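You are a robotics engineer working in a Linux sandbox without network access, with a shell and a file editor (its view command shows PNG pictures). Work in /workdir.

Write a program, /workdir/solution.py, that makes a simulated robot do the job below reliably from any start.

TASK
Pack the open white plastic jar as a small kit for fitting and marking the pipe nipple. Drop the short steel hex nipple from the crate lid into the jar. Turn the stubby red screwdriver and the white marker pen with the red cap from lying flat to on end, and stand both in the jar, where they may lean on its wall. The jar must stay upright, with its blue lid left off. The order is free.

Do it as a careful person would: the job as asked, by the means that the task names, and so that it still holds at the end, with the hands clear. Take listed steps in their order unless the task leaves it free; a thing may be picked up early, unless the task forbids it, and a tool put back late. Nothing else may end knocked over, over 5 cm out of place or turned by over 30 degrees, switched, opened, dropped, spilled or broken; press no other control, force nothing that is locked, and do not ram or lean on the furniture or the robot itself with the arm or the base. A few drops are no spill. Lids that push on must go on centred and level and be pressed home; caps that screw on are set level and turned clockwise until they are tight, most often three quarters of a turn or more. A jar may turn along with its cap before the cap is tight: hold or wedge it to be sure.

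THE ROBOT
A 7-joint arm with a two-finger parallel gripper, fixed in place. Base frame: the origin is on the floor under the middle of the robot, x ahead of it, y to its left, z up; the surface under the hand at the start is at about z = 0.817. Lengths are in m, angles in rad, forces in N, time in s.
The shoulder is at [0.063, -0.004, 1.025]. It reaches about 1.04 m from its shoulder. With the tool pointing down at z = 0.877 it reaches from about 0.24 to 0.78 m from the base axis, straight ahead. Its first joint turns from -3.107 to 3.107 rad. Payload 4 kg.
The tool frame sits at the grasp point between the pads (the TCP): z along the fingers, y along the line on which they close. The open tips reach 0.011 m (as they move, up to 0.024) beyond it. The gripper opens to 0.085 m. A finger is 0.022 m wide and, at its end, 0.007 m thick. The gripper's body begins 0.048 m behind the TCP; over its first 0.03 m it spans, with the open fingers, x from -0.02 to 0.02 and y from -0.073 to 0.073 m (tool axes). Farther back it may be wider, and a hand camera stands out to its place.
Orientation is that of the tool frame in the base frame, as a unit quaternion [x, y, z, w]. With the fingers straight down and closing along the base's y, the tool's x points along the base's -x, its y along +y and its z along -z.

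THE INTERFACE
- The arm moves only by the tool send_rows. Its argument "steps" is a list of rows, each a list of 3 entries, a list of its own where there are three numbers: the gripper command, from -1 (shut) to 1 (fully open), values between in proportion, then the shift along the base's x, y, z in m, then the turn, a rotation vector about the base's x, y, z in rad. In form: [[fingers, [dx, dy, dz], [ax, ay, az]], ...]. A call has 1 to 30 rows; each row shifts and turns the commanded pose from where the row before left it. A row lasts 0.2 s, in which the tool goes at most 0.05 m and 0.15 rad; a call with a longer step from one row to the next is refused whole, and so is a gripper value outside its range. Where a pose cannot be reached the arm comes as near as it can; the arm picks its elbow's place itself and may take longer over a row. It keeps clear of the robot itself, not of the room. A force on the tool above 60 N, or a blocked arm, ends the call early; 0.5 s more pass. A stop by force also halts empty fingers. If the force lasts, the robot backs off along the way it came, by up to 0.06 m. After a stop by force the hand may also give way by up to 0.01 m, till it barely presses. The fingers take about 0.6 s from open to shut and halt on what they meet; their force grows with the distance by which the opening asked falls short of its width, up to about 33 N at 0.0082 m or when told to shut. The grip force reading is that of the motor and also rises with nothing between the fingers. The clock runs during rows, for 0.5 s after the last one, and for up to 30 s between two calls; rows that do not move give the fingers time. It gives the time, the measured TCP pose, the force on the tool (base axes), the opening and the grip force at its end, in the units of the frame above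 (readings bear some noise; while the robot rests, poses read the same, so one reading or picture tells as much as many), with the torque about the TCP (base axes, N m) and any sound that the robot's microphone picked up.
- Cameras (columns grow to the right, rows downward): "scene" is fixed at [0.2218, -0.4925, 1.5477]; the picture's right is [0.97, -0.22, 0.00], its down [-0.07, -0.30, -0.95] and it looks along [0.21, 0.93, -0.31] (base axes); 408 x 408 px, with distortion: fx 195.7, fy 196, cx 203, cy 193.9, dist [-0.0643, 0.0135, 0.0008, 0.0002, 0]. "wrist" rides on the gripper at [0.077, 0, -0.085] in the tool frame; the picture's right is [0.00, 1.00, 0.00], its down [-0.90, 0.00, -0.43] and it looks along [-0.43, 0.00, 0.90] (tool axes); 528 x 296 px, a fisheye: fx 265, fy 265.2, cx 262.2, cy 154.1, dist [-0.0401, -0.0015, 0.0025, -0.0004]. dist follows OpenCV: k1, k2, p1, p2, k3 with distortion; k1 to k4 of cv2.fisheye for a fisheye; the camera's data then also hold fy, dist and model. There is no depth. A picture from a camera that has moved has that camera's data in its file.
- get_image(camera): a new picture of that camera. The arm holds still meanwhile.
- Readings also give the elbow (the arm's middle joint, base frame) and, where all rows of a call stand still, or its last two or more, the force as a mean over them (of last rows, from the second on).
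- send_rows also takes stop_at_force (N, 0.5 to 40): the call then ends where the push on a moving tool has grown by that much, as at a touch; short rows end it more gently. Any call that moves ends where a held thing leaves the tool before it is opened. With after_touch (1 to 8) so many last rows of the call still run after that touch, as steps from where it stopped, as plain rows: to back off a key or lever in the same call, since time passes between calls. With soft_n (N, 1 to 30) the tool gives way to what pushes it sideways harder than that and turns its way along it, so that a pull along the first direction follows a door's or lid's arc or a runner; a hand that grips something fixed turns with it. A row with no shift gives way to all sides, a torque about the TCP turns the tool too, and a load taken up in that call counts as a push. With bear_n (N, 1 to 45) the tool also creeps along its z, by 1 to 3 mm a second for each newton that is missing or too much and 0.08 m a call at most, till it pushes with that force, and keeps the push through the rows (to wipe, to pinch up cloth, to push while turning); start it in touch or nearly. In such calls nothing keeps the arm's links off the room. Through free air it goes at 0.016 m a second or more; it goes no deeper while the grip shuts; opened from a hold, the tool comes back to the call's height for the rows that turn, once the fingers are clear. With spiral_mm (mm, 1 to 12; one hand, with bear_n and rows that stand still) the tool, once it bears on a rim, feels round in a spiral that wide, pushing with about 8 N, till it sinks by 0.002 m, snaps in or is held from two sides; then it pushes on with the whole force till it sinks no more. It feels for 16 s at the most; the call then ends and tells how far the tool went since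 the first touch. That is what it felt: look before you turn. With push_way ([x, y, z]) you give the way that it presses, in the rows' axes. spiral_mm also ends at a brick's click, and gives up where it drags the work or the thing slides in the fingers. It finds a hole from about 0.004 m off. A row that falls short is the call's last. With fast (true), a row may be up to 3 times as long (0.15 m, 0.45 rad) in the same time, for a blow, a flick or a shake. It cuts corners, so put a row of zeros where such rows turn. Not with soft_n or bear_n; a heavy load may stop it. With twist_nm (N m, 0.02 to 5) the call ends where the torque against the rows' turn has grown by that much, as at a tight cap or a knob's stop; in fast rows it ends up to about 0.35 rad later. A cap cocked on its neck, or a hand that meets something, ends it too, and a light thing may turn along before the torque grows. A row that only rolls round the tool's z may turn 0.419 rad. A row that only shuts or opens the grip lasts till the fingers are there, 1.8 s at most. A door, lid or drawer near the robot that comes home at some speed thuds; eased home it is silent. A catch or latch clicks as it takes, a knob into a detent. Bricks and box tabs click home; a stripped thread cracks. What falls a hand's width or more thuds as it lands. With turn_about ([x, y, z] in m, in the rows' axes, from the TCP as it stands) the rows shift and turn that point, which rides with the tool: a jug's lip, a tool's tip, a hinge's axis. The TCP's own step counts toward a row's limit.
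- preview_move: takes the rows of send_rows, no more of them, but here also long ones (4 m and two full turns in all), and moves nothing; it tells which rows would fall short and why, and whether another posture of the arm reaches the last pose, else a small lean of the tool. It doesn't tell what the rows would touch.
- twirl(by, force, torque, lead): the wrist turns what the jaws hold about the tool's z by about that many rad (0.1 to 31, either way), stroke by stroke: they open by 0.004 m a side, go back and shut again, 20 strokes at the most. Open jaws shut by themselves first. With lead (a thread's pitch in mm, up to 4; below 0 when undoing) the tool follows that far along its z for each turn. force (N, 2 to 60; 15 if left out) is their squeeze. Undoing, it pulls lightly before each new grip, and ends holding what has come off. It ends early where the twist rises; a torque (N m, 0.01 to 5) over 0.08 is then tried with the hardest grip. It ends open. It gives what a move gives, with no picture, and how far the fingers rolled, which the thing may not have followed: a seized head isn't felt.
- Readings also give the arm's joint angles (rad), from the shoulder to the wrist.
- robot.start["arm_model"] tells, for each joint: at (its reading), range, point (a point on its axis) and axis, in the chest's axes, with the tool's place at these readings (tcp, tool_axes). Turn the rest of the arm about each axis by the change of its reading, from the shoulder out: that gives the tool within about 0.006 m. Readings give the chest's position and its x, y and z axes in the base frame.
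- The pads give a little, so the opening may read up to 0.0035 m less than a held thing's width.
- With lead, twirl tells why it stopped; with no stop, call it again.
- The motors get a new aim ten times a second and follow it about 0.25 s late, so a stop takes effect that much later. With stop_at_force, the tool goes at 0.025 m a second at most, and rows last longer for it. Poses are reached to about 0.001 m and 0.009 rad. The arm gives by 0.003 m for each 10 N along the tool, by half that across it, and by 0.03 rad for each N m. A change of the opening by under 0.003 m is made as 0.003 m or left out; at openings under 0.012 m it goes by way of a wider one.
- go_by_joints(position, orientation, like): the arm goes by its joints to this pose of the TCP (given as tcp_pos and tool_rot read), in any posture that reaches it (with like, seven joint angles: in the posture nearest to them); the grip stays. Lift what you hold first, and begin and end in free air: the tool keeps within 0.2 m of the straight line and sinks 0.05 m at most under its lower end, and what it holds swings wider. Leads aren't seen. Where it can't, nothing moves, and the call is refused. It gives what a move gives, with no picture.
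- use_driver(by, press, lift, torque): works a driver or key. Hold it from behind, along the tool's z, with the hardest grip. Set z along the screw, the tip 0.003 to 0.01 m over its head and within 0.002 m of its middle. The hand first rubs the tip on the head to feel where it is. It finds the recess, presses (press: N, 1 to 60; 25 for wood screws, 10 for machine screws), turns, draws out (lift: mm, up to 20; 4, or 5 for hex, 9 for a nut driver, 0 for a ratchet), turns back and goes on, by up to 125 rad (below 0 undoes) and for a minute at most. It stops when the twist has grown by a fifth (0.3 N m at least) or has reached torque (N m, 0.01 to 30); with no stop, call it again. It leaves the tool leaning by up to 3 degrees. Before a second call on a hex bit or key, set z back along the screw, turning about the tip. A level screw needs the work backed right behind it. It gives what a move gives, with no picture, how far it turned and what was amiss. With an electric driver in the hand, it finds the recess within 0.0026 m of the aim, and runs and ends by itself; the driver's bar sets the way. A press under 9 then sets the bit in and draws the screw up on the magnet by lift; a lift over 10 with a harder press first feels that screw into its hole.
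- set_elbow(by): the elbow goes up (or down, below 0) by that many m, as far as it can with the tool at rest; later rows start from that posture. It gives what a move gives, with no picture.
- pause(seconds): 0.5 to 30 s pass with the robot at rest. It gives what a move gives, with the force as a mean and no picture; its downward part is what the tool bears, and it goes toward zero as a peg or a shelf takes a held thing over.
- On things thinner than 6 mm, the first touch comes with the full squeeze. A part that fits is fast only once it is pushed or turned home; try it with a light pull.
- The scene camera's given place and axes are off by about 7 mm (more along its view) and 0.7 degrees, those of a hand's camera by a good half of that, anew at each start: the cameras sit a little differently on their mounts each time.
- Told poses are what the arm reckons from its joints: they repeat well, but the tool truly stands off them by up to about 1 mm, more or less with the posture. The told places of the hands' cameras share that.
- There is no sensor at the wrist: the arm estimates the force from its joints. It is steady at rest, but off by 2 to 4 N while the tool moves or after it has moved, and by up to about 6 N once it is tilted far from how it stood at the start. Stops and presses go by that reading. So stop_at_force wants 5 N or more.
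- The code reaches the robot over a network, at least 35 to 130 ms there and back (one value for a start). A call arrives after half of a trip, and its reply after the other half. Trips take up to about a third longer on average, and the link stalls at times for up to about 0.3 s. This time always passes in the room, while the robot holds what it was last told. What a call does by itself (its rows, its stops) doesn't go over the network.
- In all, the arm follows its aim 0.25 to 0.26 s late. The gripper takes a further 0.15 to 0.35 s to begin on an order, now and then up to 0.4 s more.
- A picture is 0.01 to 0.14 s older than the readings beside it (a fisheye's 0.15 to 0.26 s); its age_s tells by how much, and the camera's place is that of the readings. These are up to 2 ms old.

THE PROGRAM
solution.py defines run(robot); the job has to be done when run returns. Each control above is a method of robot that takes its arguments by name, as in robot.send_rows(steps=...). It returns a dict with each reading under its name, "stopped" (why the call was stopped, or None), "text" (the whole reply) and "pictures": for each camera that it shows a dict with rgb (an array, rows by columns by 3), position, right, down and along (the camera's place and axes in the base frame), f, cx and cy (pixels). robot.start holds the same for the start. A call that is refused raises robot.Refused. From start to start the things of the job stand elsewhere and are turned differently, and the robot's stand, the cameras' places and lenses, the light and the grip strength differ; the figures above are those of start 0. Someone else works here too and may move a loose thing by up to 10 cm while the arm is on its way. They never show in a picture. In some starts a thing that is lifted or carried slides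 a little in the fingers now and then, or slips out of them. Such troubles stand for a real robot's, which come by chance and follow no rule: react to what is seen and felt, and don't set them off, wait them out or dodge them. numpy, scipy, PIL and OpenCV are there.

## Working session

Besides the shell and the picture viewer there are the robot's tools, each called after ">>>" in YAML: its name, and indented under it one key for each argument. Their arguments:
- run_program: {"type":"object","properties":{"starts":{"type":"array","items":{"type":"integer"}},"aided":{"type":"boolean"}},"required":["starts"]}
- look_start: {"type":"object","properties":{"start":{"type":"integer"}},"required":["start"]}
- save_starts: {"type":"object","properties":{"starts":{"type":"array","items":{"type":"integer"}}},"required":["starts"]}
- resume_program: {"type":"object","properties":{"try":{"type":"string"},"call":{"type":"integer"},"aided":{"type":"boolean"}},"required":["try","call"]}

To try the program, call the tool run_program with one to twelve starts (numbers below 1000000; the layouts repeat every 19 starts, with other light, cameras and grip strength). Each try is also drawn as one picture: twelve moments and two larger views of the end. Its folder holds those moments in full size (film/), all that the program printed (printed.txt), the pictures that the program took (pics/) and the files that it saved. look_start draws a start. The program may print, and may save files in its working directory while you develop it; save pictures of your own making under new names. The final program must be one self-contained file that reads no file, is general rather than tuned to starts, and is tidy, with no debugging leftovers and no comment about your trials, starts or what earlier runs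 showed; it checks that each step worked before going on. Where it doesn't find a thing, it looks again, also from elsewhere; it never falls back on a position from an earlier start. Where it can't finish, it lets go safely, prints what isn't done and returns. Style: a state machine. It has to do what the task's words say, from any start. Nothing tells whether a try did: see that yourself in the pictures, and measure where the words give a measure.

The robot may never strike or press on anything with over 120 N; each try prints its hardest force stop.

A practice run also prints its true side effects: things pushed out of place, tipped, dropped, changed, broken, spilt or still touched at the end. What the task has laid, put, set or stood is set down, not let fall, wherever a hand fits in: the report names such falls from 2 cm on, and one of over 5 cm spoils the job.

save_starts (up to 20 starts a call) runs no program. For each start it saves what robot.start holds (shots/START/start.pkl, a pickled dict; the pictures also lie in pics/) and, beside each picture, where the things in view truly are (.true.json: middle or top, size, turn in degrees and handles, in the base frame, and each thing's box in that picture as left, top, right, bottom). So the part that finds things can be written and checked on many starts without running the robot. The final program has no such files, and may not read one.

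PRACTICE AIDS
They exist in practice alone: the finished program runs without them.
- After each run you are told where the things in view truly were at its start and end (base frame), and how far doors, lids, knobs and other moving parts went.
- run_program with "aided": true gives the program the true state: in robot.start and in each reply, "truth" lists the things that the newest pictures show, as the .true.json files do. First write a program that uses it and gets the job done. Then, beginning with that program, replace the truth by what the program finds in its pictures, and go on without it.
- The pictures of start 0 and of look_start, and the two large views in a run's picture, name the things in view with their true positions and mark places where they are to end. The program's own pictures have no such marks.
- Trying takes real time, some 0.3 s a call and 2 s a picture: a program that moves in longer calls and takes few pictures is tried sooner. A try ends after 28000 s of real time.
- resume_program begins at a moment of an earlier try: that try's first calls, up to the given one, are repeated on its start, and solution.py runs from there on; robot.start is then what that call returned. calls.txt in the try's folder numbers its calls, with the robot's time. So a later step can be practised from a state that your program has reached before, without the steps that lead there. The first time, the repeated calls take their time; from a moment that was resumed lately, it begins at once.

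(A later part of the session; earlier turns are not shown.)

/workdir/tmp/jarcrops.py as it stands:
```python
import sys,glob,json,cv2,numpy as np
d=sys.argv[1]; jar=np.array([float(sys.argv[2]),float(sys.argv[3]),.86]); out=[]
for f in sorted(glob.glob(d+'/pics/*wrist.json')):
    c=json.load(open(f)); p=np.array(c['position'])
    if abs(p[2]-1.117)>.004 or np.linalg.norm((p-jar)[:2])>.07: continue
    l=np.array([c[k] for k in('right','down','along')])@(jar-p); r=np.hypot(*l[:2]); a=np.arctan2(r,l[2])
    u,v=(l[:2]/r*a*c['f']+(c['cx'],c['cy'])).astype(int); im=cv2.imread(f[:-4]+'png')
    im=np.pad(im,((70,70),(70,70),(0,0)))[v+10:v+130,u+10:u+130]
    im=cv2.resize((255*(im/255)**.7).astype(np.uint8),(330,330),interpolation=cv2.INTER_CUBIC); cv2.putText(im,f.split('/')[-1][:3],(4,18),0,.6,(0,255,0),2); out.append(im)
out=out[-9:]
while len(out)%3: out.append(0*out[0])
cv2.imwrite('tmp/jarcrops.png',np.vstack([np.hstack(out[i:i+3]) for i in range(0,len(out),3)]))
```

View /workdir/tmp/jarcrops.png

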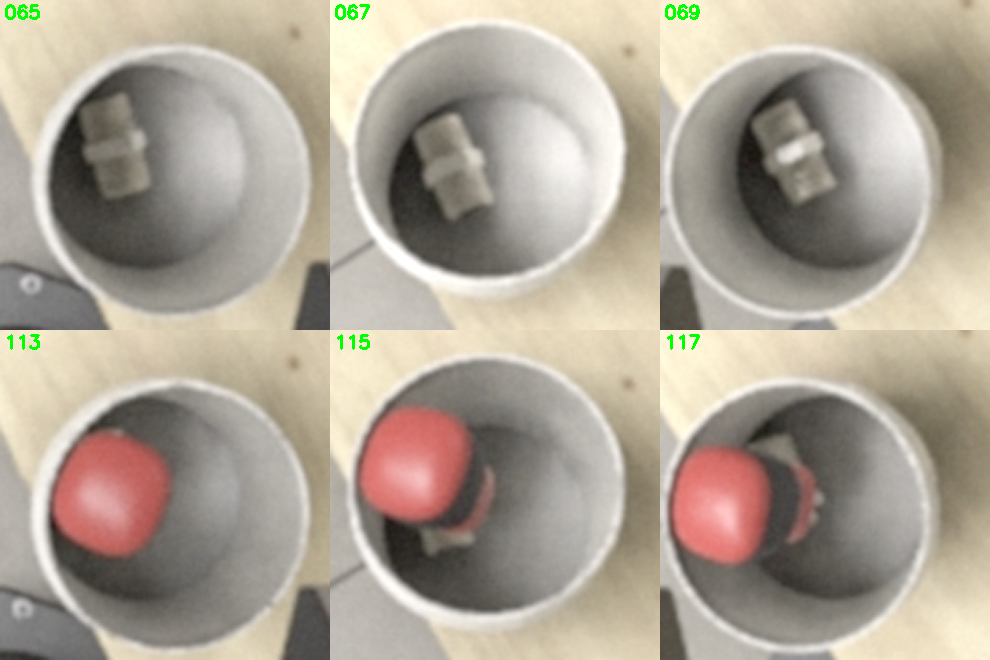

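>>> run_program:
  starts: [110,111,112,113,114,115,116,117,118,139]

```text
start 110: the program ran to its end; ended at 255 s after 152 calls; force stops 0; side effects: none; picture: runs/028_start110/film.png
truly, at the start (base frame, m): steel hex nipple middle [0.682, 0.231, 0.81], turned 88.0 degrees; white parts jar middle [0.3, 0.303, 0.861], turned 49.0 degrees; stubby screwdriver middle [0.466, -0.009, 0.833], turned 59.0 degrees; marker pen middle [0.411, 0.42, 0.826], turned -90.0 degrees; 45 mm O-ring middle [0.574, 0.246, 0.808], turned -90.0 degrees; 53 mm O-ring middle [0.566, 0.233, 0.804], turned -90.0 degrees; flat flange gasket middle [0.567, 0.235, 0.801], turned -90.0 degrees; marker cap middle [0.359, 0.419, 0.825], turned -90.0 degrees; o-ring bag middle [0.595, 0.235, 0.804]; 46 mm O-ring middle [0.599, 0.349, 0.815], turned -91.0 degrees; 28 x 50 x 5 mm rod seal middle [0.578, 0.347, 0.804], turned -90.0 degrees; 28 x 50 x 7 mm rod seal middle [0.596, 0.343, 0.81], turned -90.0 degrees; small o-ring bag middle [0.62, 0.235, 0.802]; grey rubber washer middle [0.584, 0.345, 0.801], turned -90.0 degrees; rod seal bag middle [0.596, 0.337, 0.805]; 64 mm O-ring middle [0.571, 0.427, 0.817], turned -90.0 degrees
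truly, at the end (base frame, m): steel hex nipple middle [0.291, 0.278, 0.831], turned -99.0 degrees; white parts jar middle [0.296, 0.299, 0.861], turned 50.0 degrees; stubby screwdriver middle [0.301, 0.292, 0.869], turned 121.0 degrees; marker pen middle [0.285, 0.314, 0.894], turned -85.0 degrees; marker cap middle [0.285, 0.313, 0.842], turned -85.0 degrees; 53 mm O-ring middle [0.566, 0.233, 0.804], turned -90.0 degrees; 45 mm O-ring middle [0.574, 0.246, 0.808], turned -90.0 degrees; flat flange gasket middle [0.567, 0.235, 0.801], turned -90.0 degrees; 9 x 16 x 3.5 mm stem seal middle [0.572, 0.241, 0.803], turned -90.0 degrees; 28 x 50 x 5 mm rod seal middle [0.578, 0.347, 0.804], turned -90.0 degrees; o-ring bag middle [0.595, 0.235, 0.804]; grey rubber washer middle [0.584, 0.345, 0.801], turned -90.0 degrees; 46 mm O-ring middle [0.599, 0.349, 0.815], turned -91.0 degrees; 28 x 50 x 7 mm rod seal middle [0.596, 0.343, 0.81], turned -90.0 degrees; 43 x 59 x 6.5 mm piston seal middle [0.565, 0.426, 0.812], turned -90.0 degrees; 64 mm O-ring middle [0.571, 0.427, 0.817], turned -90.0 degrees
All three things are in the jar.

start 111: the program ran to its end; ended at 214 s after 131 calls; force stops 0; side effects: none; picture: runs/028_start111/film.png
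truly, at the start (base frame, m): steel hex nipple middle [0.732, 0.231, 0.81], turned 88.0 degrees; white parts jar middle [0.376, 0.162, 0.861], turned -15.0 degrees; stubby screwdriver middle [0.464, -0.035, 0.833], turned -88.0 degrees; marker pen middle [0.461, 0.42, 0.826], turned -90.0 degrees; 53 mm O-ring middle [0.616, 0.233, 0.804], turned -90.0 degrees; flat flange gasket middle [0.617, 0.235, 0.801], turned -90.0 degrees; 45 mm O-ring middle [0.624, 0.246, 0.808], turned -90.0 degrees; marker cap middle [0.409, 0.419, 0.825], turned -90.0 degrees; o-ring bag middle [0.645, 0.235, 0.804]
truly, at the end (base frame, m): steel hex nipple middle [0.345, 0.165, 0.839], turned 94.0 degrees; white parts jar middle [0.368, 0.165, 0.861], turned -16.0 degrees; stubby screwdriver middle [0.364, 0.173, 0.869], turned -73.0 degrees; marker pen middle [0.374, 0.148, 0.882], turned 173.0 degrees; marker cap middle [0.373, 0.148, 0.934], turned 173.0 degrees; 53 mm O-ring middle [0.616, 0.233, 0.804], turned -90.0 degrees; flat flange gasket middle [0.617, 0.235, 0.801], turned -90.0 degrees; 45 mm O-ring middle [0.624, 0.246, 0.808], turned -90.0 degrees; 9 x 16 x 3.5 mm stem seal middle [0.622, 0.241, 0.803], turned -90.0 degrees; o-ring bag middle [0.645, 0.235, 0.804]; 14 mm O-ring middle [0.664, 0.22, 0.802], turned -90.0 degrees; 14 mm O-ring middle [0.664, 0.235, 0.802], turned -90.0 degrees; small o-ring bag middle [0.67, 0.235, 0.802]; 14 mm O-ring middle [0.677, 0.227, 0.803], turned -90.0 degrees; adjustable spanner middle [0.64, -0.04, 0.808], turned -65.0 degrees; 28 x 50 x 5 mm rod seal middle [0.628, 0.347, 0.804], turned -90.0 degrees
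All three things are in the jar.

start 112: the program ran to its end; ended at 232 s after 133 calls; force stops 0; side effects: none; picture: runs/028_start112/film.png
truly, at the start (base frame, m): steel hex nipple middle [0.682, 0.182, 0.81], turned 88.0 degrees; white parts jar middle [0.276, 0.166, 0.861], turned -92.0 degrees; stubby screwdriver middle [0.376, -0.124, 0.833], turned -151.0 degrees; marker pen middle [0.411, 0.37, 0.826], turned -90.0 degrees; adjustable spanner middle [0.59, -0.09, 0.808], turned -65.0 degrees; 53 mm O-ring middle [0.566, 0.183, 0.804], turned -90.0 degrees; flat flange gasket middle [0.566, 0.185, 0.801], turned -90.0 degrees; 45 mm O-ring middle [0.574, 0.196, 0.808], turned -90.0 degrees; 9 x 16 x 3.5 mm stem seal middle [0.572, 0.191, 0.803], turned -90.0 degrees; o-ring bag middle [0.595, 0.185, 0.804]; pressure switch middle [0.77, -0.1, 0.83], turned -90.0 degrees; small o-ring bag middle [0.62, 0.185, 0.802]; steel parts dish middle [0.73, -0.22, 0.821], turned -90.0 degrees
truly, at the end (base frame, m): steel hex nipple middle [0.271, 0.184, 0.831], turned 79.0 degrees; white parts jar middle [0.276, 0.167, 0.861], turned -92.0 degrees; stubby screwdriver middle [0.269, 0.172, 0.869], turned -33.0 degrees; marker cap middle [0.289, 0.158, 0.934], turned -167.0 degrees; 53 mm O-ring middle [0.566, 0.183, 0.804], turned -90.0 degrees; flat flange gasket middle [0.566, 0.185, 0.801], turned -90.0 degrees; 45 mm O-ring middle [0.574, 0.196, 0.808], turned -90.0 degrees; 9 x 16 x 3.5 mm stem seal middle [0.572, 0.191, 0.803], turned -90.0 degrees; o-ring bag middle [0.595, 0.185, 0.804]; 14 mm O-ring middle [0.614, 0.185, 0.802], turned -90.0 degrees; 28 x 50 x 5 mm rod seal middle [0.578, 0.297, 0.804], turned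 -90.0 degrees; small o-ring bag middle [0.62, 0.185, 0.802]; grey rubber washer middle [0.584, 0.295, 0.801], turned -90.0 degrees; 14 mm O-ring middle [0.627, 0.177, 0.803], turned -90.0 degrees; 28 x 50 x 7 mm rod seal middle [0.596, 0.294, 0.81], turned -90.0 degrees; 46 mm O-ring middle [0.599, 0.299, 0.815], turned -91.0 degrees
All three things are in the jar.

start 113: the program ran to its end; ended at 260 s after 150 calls; force stops 0; side effects: none; picture: runs/028_start113/film.png
truly, at the start (base frame, m): steel hex nipple middle [0.682, 0.231, 0.81], turned 88.0 degrees; white parts jar middle [0.275, 0.266, 0.861], turned 106.0 degrees; stubby screwdriver middle [0.36, -0.027, 0.833], turned 144.0 degrees; marker pen middle [0.411, 0.42, 0.826], turned -90.0 degrees
truly, at the end (base frame, m): steel hex nipple middle [0.264, 0.243, 0.831], turned -108.0 degrees; white parts jar middle [0.272, 0.265, 0.861], turned 109.0 degrees; stubby screwdriver middle [0.282, 0.26, 0.869], turned 130.0 degrees; marker pen middle [0.259, 0.269, 0.882], turned -161.0 degrees; marker cap middle [0.258, 0.269, 0.934], turned -161.0 degrees; 53 mm O-ring middle [0.566, 0.233, 0.804], turned -90.0 degrees; flat flange gasket middle [0.567, 0.235, 0.801], turned -90.0 degrees; 45 mm O-ring middle [0.574, 0.246, 0.808], turned -90.0 degrees; 9 x 16 x 3.5 mm stem seal middle [0.572, 0.241, 0.803], turned -90.0 degrees; o-ring bag middle [0.595, 0.235, 0.804]; 28 x 50 x 5 mm rod seal middle [0.578, 0.347, 0.804], turned -90.0 degrees; grey rubber washer middle [0.584, 0.345, 0.801], turned -90.0 degrees; 28 x 50 x 7 mm rod seal middle [0.596, 0.343, 0.81], turned -90.0 degrees; 46 mm O-ring middle [0.599, 0.349, 0.815], turned -91.0 degrees; 14 mm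 O-ring middle [0.614, 0.235, 0.802], turned -90.0 degrees; rod seal bag middle [0.596, 0.337, 0.804]
All three things are in the jar.

start 114: the program ran to its end; ended at 242 s after 154 calls; force stops 0; side effects: none; picture: runs/028_start114/film.png
truly, at the start (base frame, m): steel hex nipple middle [0.682, 0.231, 0.81], turned 88.0 degrees; white parts jar middle [0.286, 0.333, 0.861], turned -153.0 degrees; stubby screwdriver middle [0.43, 0.246, 0.833], turned -86.0 degrees; marker pen middle [0.411, 0.42, 0.826], turned -90.0 degrees; marker cap middle [0.359, 0.419, 0.825], turned -90.0 degrees
truly, at the end (base frame, m): steel hex nipple middle [0.282, 0.358, 0.831], turned -57.0 degrees; white parts jar middle [0.285, 0.339, 0.861], turned -155.0 degrees; stubby screwdriver middle [0.282, 0.347, 0.869], turned -69.0 degrees; marker pen middle [0.286, 0.326, 0.894], turned -88.0 degrees; marker cap middle [0.286, 0.324, 0.842], turned -88.0 degrees; 53 mm O-ring middle [0.566, 0.233, 0.804], turned -90.0 degrees; 45 mm O-ring middle [0.574, 0.246, 0.808], turned -90.0 degrees; flat flange gasket middle [0.567, 0.235, 0.801], turned -90.0 degrees; 9 x 16 x 3.5 mm stem seal middle [0.572, 0.241, 0.803], turned -90.0 degrees; 28 x 50 x 5 mm rod seal middle [0.578, 0.347, 0.804], turned -90.0 degrees; 43 x 59 x 6.5 mm piston seal middle [0.565, 0.426, 0.812], turned -90.0 degrees; 64 mm O-ring middle [0.571, 0.427, 0.817], turned -90.0 degrees; grey rubber washer middle [0.584, 0.345, 0.801], turned -90.0 degrees; 46 mm O-ring middle [0.599, 0.349, 0.815], turned -91.0 degrees; 28 x 50 x 7 mm rod seal middle [0.596, 0.343, 0.81], turned -90.0 degrees; grey rubber diaphragm middle [0.567, 0.426, 0.801], turned -90.0 degrees
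All three things are in the jar.

start 115: the program ran to its end; ended at 211 s after 131 calls; force stops 0; side effects: none; picture: runs/028_start115/film.png
truly, at the start (base frame, m): steel hex nipple middle [0.732, 0.281, 0.81], turned 88.0 degrees; white parts jar middle [0.348, 0.34, 0.861], turned 111.0 degrees; stubby screwdriver middle [0.46, 0.072, 0.833], turned -55.0 degrees; marker pen middle [0.461, 0.47, 0.826], turned -90.0 degrees
truly, at the end (base frame, m): white parts jar middle [0.343, 0.336, 0.861], turned 111.0 degrees; stubby screwdriver middle [0.336, 0.34, 0.869], turned -28.0 degrees; marker cap middle [0.359, 0.327, 0.934], turned -170.0 degrees; 53 mm O-ring middle [0.616, 0.283, 0.804], turned -90.0 degrees; 45 mm O-ring middle [0.624, 0.296, 0.808], turned -90.0 degrees; flat flange gasket middle [0.617, 0.285, 0.801], turned -90.0 degrees; 9 x 16 x 3.5 mm stem seal middle [0.622, 0.291, 0.803], turned -90.0 degrees; 28 x 50 x 5 mm rod seal middle [0.628, 0.397, 0.804], turned -90.0 degrees; o-ring bag middle [0.645, 0.285, 0.804]; grey rubber washer middle [0.634, 0.395, 0.801], turned -90.0 degrees; 28 x 50 x 7 mm rod seal middle [0.646, 0.393, 0.81], turned -90.0 degrees; 46 mm O-ring middle [0.649, 0.399, 0.815], turned -91.0 degrees; rod seal bag middle [0.646, 0.387, 0.804]; 43 x 59 x 6.5 mm piston seal middle [0.615, 0.476, 0.812], turned -90.0 degrees; 14 mm O-ring middle [0.664, 0.285, 0.802], turned -90.0 degrees; 64 mm O-ring middle [0.621, 0.477, 0.817], turned -90.0 degrees
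All three things are in the jar.

start 116: the program ran to its end; ended at 203 s after 135 calls; force stops 0; side effects: none; picture: runs/028_start116/film.png
truly, at the start (base frame, m): steel hex nipple middle [0.732, 0.281, 0.81], turned 88.0 degrees; white parts jar middle [0.321, 0.272, 0.861], turned 75.0 degrees; stubby screwdriver middle [0.509, 0.218, 0.833], turned 131.0 degrees; marker pen middle [0.461, 0.47, 0.826], turned -90.0 degrees; marker cap middle [0.409, 0.469, 0.825], turned -90.0 degrees; 53 mm O-ring middle [0.616, 0.283, 0.804], turned -90.0 degrees; 45 mm O-ring middle [0.624, 0.296, 0.808], turned -90.0 degrees; flat flange gasket middle [0.617, 0.285, 0.801], turned -90.0 degrees; o-ring bag middle [0.645, 0.285, 0.804]; 28 x 50 x 5 mm rod seal middle [0.628, 0.397, 0.804], turned -90.0 degrees; 28 x 50 x 7 mm rod seal middle [0.646, 0.393, 0.81], turned -90.0 degrees; 46 mm O-ring middle [0.649, 0.399, 0.815], turned -91.0 degrees; rod seal bag middle [0.646, 0.387, 0.805]
truly, at the end (base frame, m): steel hex nipple middle [0.291, 0.263, 0.839], turned 84.0 degrees; white parts jar middle [0.313, 0.27, 0.861], turned 74.0 degrees; stubby screwdriver middle [0.321, 0.266, 0.869], turned 142.0 degrees; marker pen middle [0.305, 0.282, 0.882], turned -166.0 degrees; marker cap middle [0.304, 0.282, 0.934], turned -166.0 degrees; 53 mm O-ring middle [0.616, 0.283, 0.804], turned -90.0 degrees; flat flange gasket middle [0.617, 0.285, 0.801], turned -90.0 degrees; 45 mm O-ring middle [0.624, 0.296, 0.808], turned -90.0 degrees; 9 x 16 x 3.5 mm stem seal middle [0.622, 0.291, 0.803], turned -90.0 degrees; o-ring bag middle [0.645, 0.285, 0.804]; 14 mm O-ring middle [0.664, 0.27, 0.802], turned -90.0 degrees; 14 mm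 O-ring middle [0.664, 0.285, 0.802], turned -90.0 degrees; 28 x 50 x 5 mm rod seal middle [0.628, 0.397, 0.804], turned -90.0 degrees; small o-ring bag middle [0.67, 0.285, 0.802]
All three things are in the jar.

start 117: the program ran to its end; ended at 412 s after 277 calls; force stops 0; side effects: none; picture: runs/028_start117/film.png
truly, at the start (base frame, m): steel hex nipple middle [0.682, 0.281, 0.81], turned 88.0 degrees; white parts jar middle [0.384, 0.264, 0.861], turned 14.0 degrees; stubby screwdriver middle [0.456, 0.142, 0.833], turned 39.0 degrees; marker pen middle [0.411, 0.47, 0.826], turned -90.0 degrees; marker cap middle [0.359, 0.469, 0.825], turned -90.0 degrees
truly, at the end (base frame, m): steel hex nipple middle [0.369, 0.251, 0.831], turned -142.0 degrees; white parts jar middle [0.38, 0.259, 0.861], turned 15.0 degrees; stubby screwdriver middle [0.386, 0.252, 0.869], turned 127.0 degrees; marker pen middle [0.382, 0.274, 0.882], turned -172.0 degrees; marker cap middle [0.381, 0.274, 0.934], turned -172.0 degrees; 53 mm O-ring middle [0.566, 0.283, 0.804], turned -90.0 degrees; flat flange gasket middle [0.567, 0.285, 0.801], turned -90.0 degrees; 45 mm O-ring middle [0.574, 0.296, 0.808], turned -90.0 degrees; 9 x 16 x 3.5 mm stem seal middle [0.572, 0.291, 0.803], turned -90.0 degrees; o-ring bag middle [0.595, 0.285, 0.804]; 14 mm O-ring middle [0.614, 0.285, 0.802], turned -90.0 degrees; small o-ring bag middle [0.62, 0.285, 0.802]; 14 mm O-ring middle [0.627, 0.277, 0.803], turned -90.0 degrees; 28 x 50 x 5 mm rod seal middle [0.578, 0.397, 0.804], turned -90.0 degrees; 28 x 50 x 7 mm rod seal middle [0.596, 0.393, 0.81], turned -90.0 degrees; 46 mm O-ring middle [0.599, 0.399, 0.815], turned -91.0 degrees
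The screwdriver slipped out of the fingers.
The screwdriver slipped out of the fingers.
The screwdriver slipped out of the fingers.
The marker slipped out of the fingers.
All three things are in the jar.

start 118: the program ran to its end; ended at 215 s after 129 calls; force stops 0; side effects: none; picture: runs/028_start118/film.png
truly, at the start (base frame, m): steel hex nipple middle [0.682, 0.181, 0.81], turned 88.0 degrees; white parts jar middle [0.365, 0.227, 0.861], turned -97.0 degrees; stubby screwdriver middle [0.362, -0.182, 0.833], turned -127.0 degrees; marker pen middle [0.411, 0.37, 0.826], turned -90.0 degrees; adjustable spanner middle [0.59, -0.09, 0.808], turned -65.0 degrees
truly, at the end (base frame, m): white parts jar middle [0.364, 0.228, 0.861], turned -96.0 degrees; stubby screwdriver middle [0.362, 0.236, 0.869], turned -79.0 degrees; marker pen middle [0.37, 0.211, 0.882], turned 178.0 degrees; marker cap middle [0.369, 0.211, 0.934], turned 178.0 degrees; 53 mm O-ring middle [0.566, 0.183, 0.804], turned -90.0 degrees; 45 mm O-ring middle [0.574, 0.196, 0.808], turned -90.0 degrees; flat flange gasket middle [0.567, 0.185, 0.801], turned -90.0 degrees; 9 x 16 x 3.5 mm stem seal middle [0.572, 0.191, 0.803], turned -90.0 degrees; o-ring bag middle [0.595, 0.185, 0.804]; 28 x 50 x 5 mm rod seal middle [0.578, 0.297, 0.804], turned -90.0 degrees; 46 mm O-ring middle [0.599, 0.299, 0.815], turned -91.0 degrees; 28 x 50 x 7 mm rod seal middle [0.596, 0.293, 0.81], turned -90.0 degrees; grey rubber washer middle [0.584, 0.295, 0.801], turned -90.0 degrees; rod seal bag middle [0.596, 0.287, 0.804]; small o-ring bag middle [0.62, 0.185, 0.802]; 14 mm O-ring middle [0.627, 0.177, 0.803], turned -90.0 degrees
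All three things are in the jar.

start 139: the program ran to its end; ended at 376 s after 237 calls; force stops 0; side effects: none; picture: runs/028_start139/film.png
truly, at the start (base frame, m): steel hex nipple middle [0.182, -0.632, 0.81], turned -2.0 degrees; white parts jar middle [0.282, -0.286, 0.861], turned -95.0 degrees; stubby screwdriver middle [0.089, -0.242, 0.833], turned 58.0 degrees; marker pen middle [0.37, -0.361, 0.826], turned 180.0 degrees; marker cap middle [0.369, -0.309, 0.825], turned 180.0 degrees
truly, at the end (base frame, m): steel hex nipple middle [0.258, -0.294, 0.831], turned -155.0 degrees; white parts jar middle [0.278, -0.287, 0.861], turned -96.0 degrees; stubby screwdriver middle [0.29, -0.277, 0.868], turned -108.0 degrees; marker pen middle [0.29, -0.304, 0.894], turned 161.0 degrees; 45 mm O-ring middle [0.196, -0.524, 0.808], turned 180.0 degrees; 53 mm O-ring middle [0.183, -0.516, 0.804], turned 180.0 degrees; flat flange gasket middle [0.185, -0.516, 0.801], turned 180.0 degrees; 9 x 16 x 3.5 mm stem seal middle [0.191, -0.522, 0.803], turned 180.0 degrees; 28 x 50 x 5 mm rod seal middle [0.297, -0.528, 0.804], turned -180.0 degrees; 46 mm O-ring middle [0.299, -0.549, 0.815], turned 179.0 degrees; grey rubber washer middle [0.295, -0.534, 0.801], turned 180.0 degrees; 28 x 50 x 7 mm rod seal middle [0.294, -0.546, 0.81], turned 180.0 degrees; 43 x 59 x 6.5 mm piston seal middle [0.376, -0.515, 0.812], turned -180.0 degrees; 64 mm O-ring middle [0.378, -0.521, 0.817], turned -180.0 degrees; o-ring bag middle [0.185, -0.545, 0.804]; rod seal bag middle [0.287, -0.546, 0.804]
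The screwdriver slipped out of the fingers.
The screwdriver slipped out of the fingers.
All three things are in the jar.
```

```bash
cd /workdir && sed -i 's/>.004 or/>.008 or/' tmp/jarcrops.py && python3 tmp/jarcrops.py runs/028_start115 0.343 0.336 && cp tmp/jarcrops.png tmp/j1.png && python3 tmp/jarcrops.py runs/028_start118 0.364 0.228 && python3 -c "
import cv2,numpy as np
a,b=cv2.imread('tmp/j1.png'),cv2.imread('tmp/jarcrops.png'); h=max(len(a),len(b))
f=lambda x:np.pad(x,((0,h-len(x)),(0,20),(0,0)))
cv2.imwrite('tmp/j2.png',cv2.resize(np.hstack([f(a),f(b)]),None,fx=.6,fy=.6,interpolation=cv2.INTER_AREA))"; cmp solution.py tmp/final_v1.py && cmp solution.py runs/028_start139/solution.py && echo same
```

```text
same
```

View /workdir/tmp/j2.png

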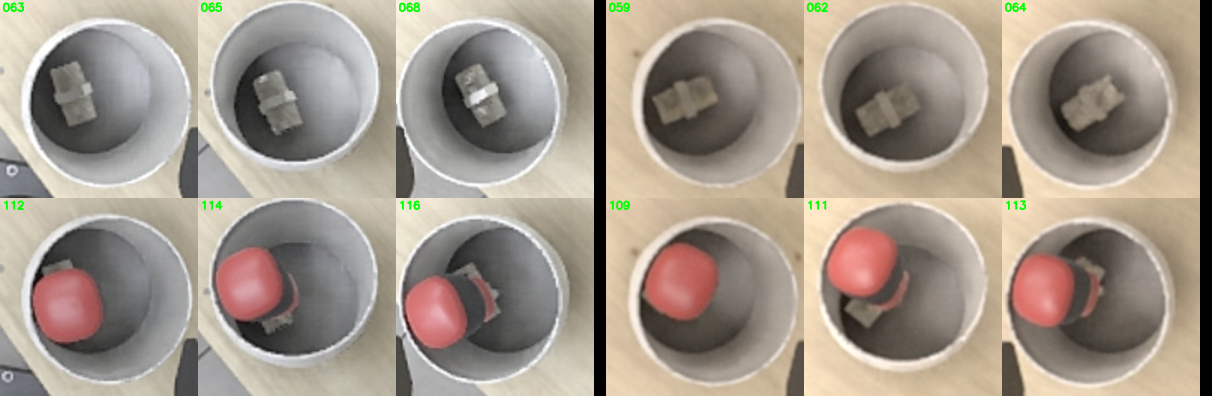

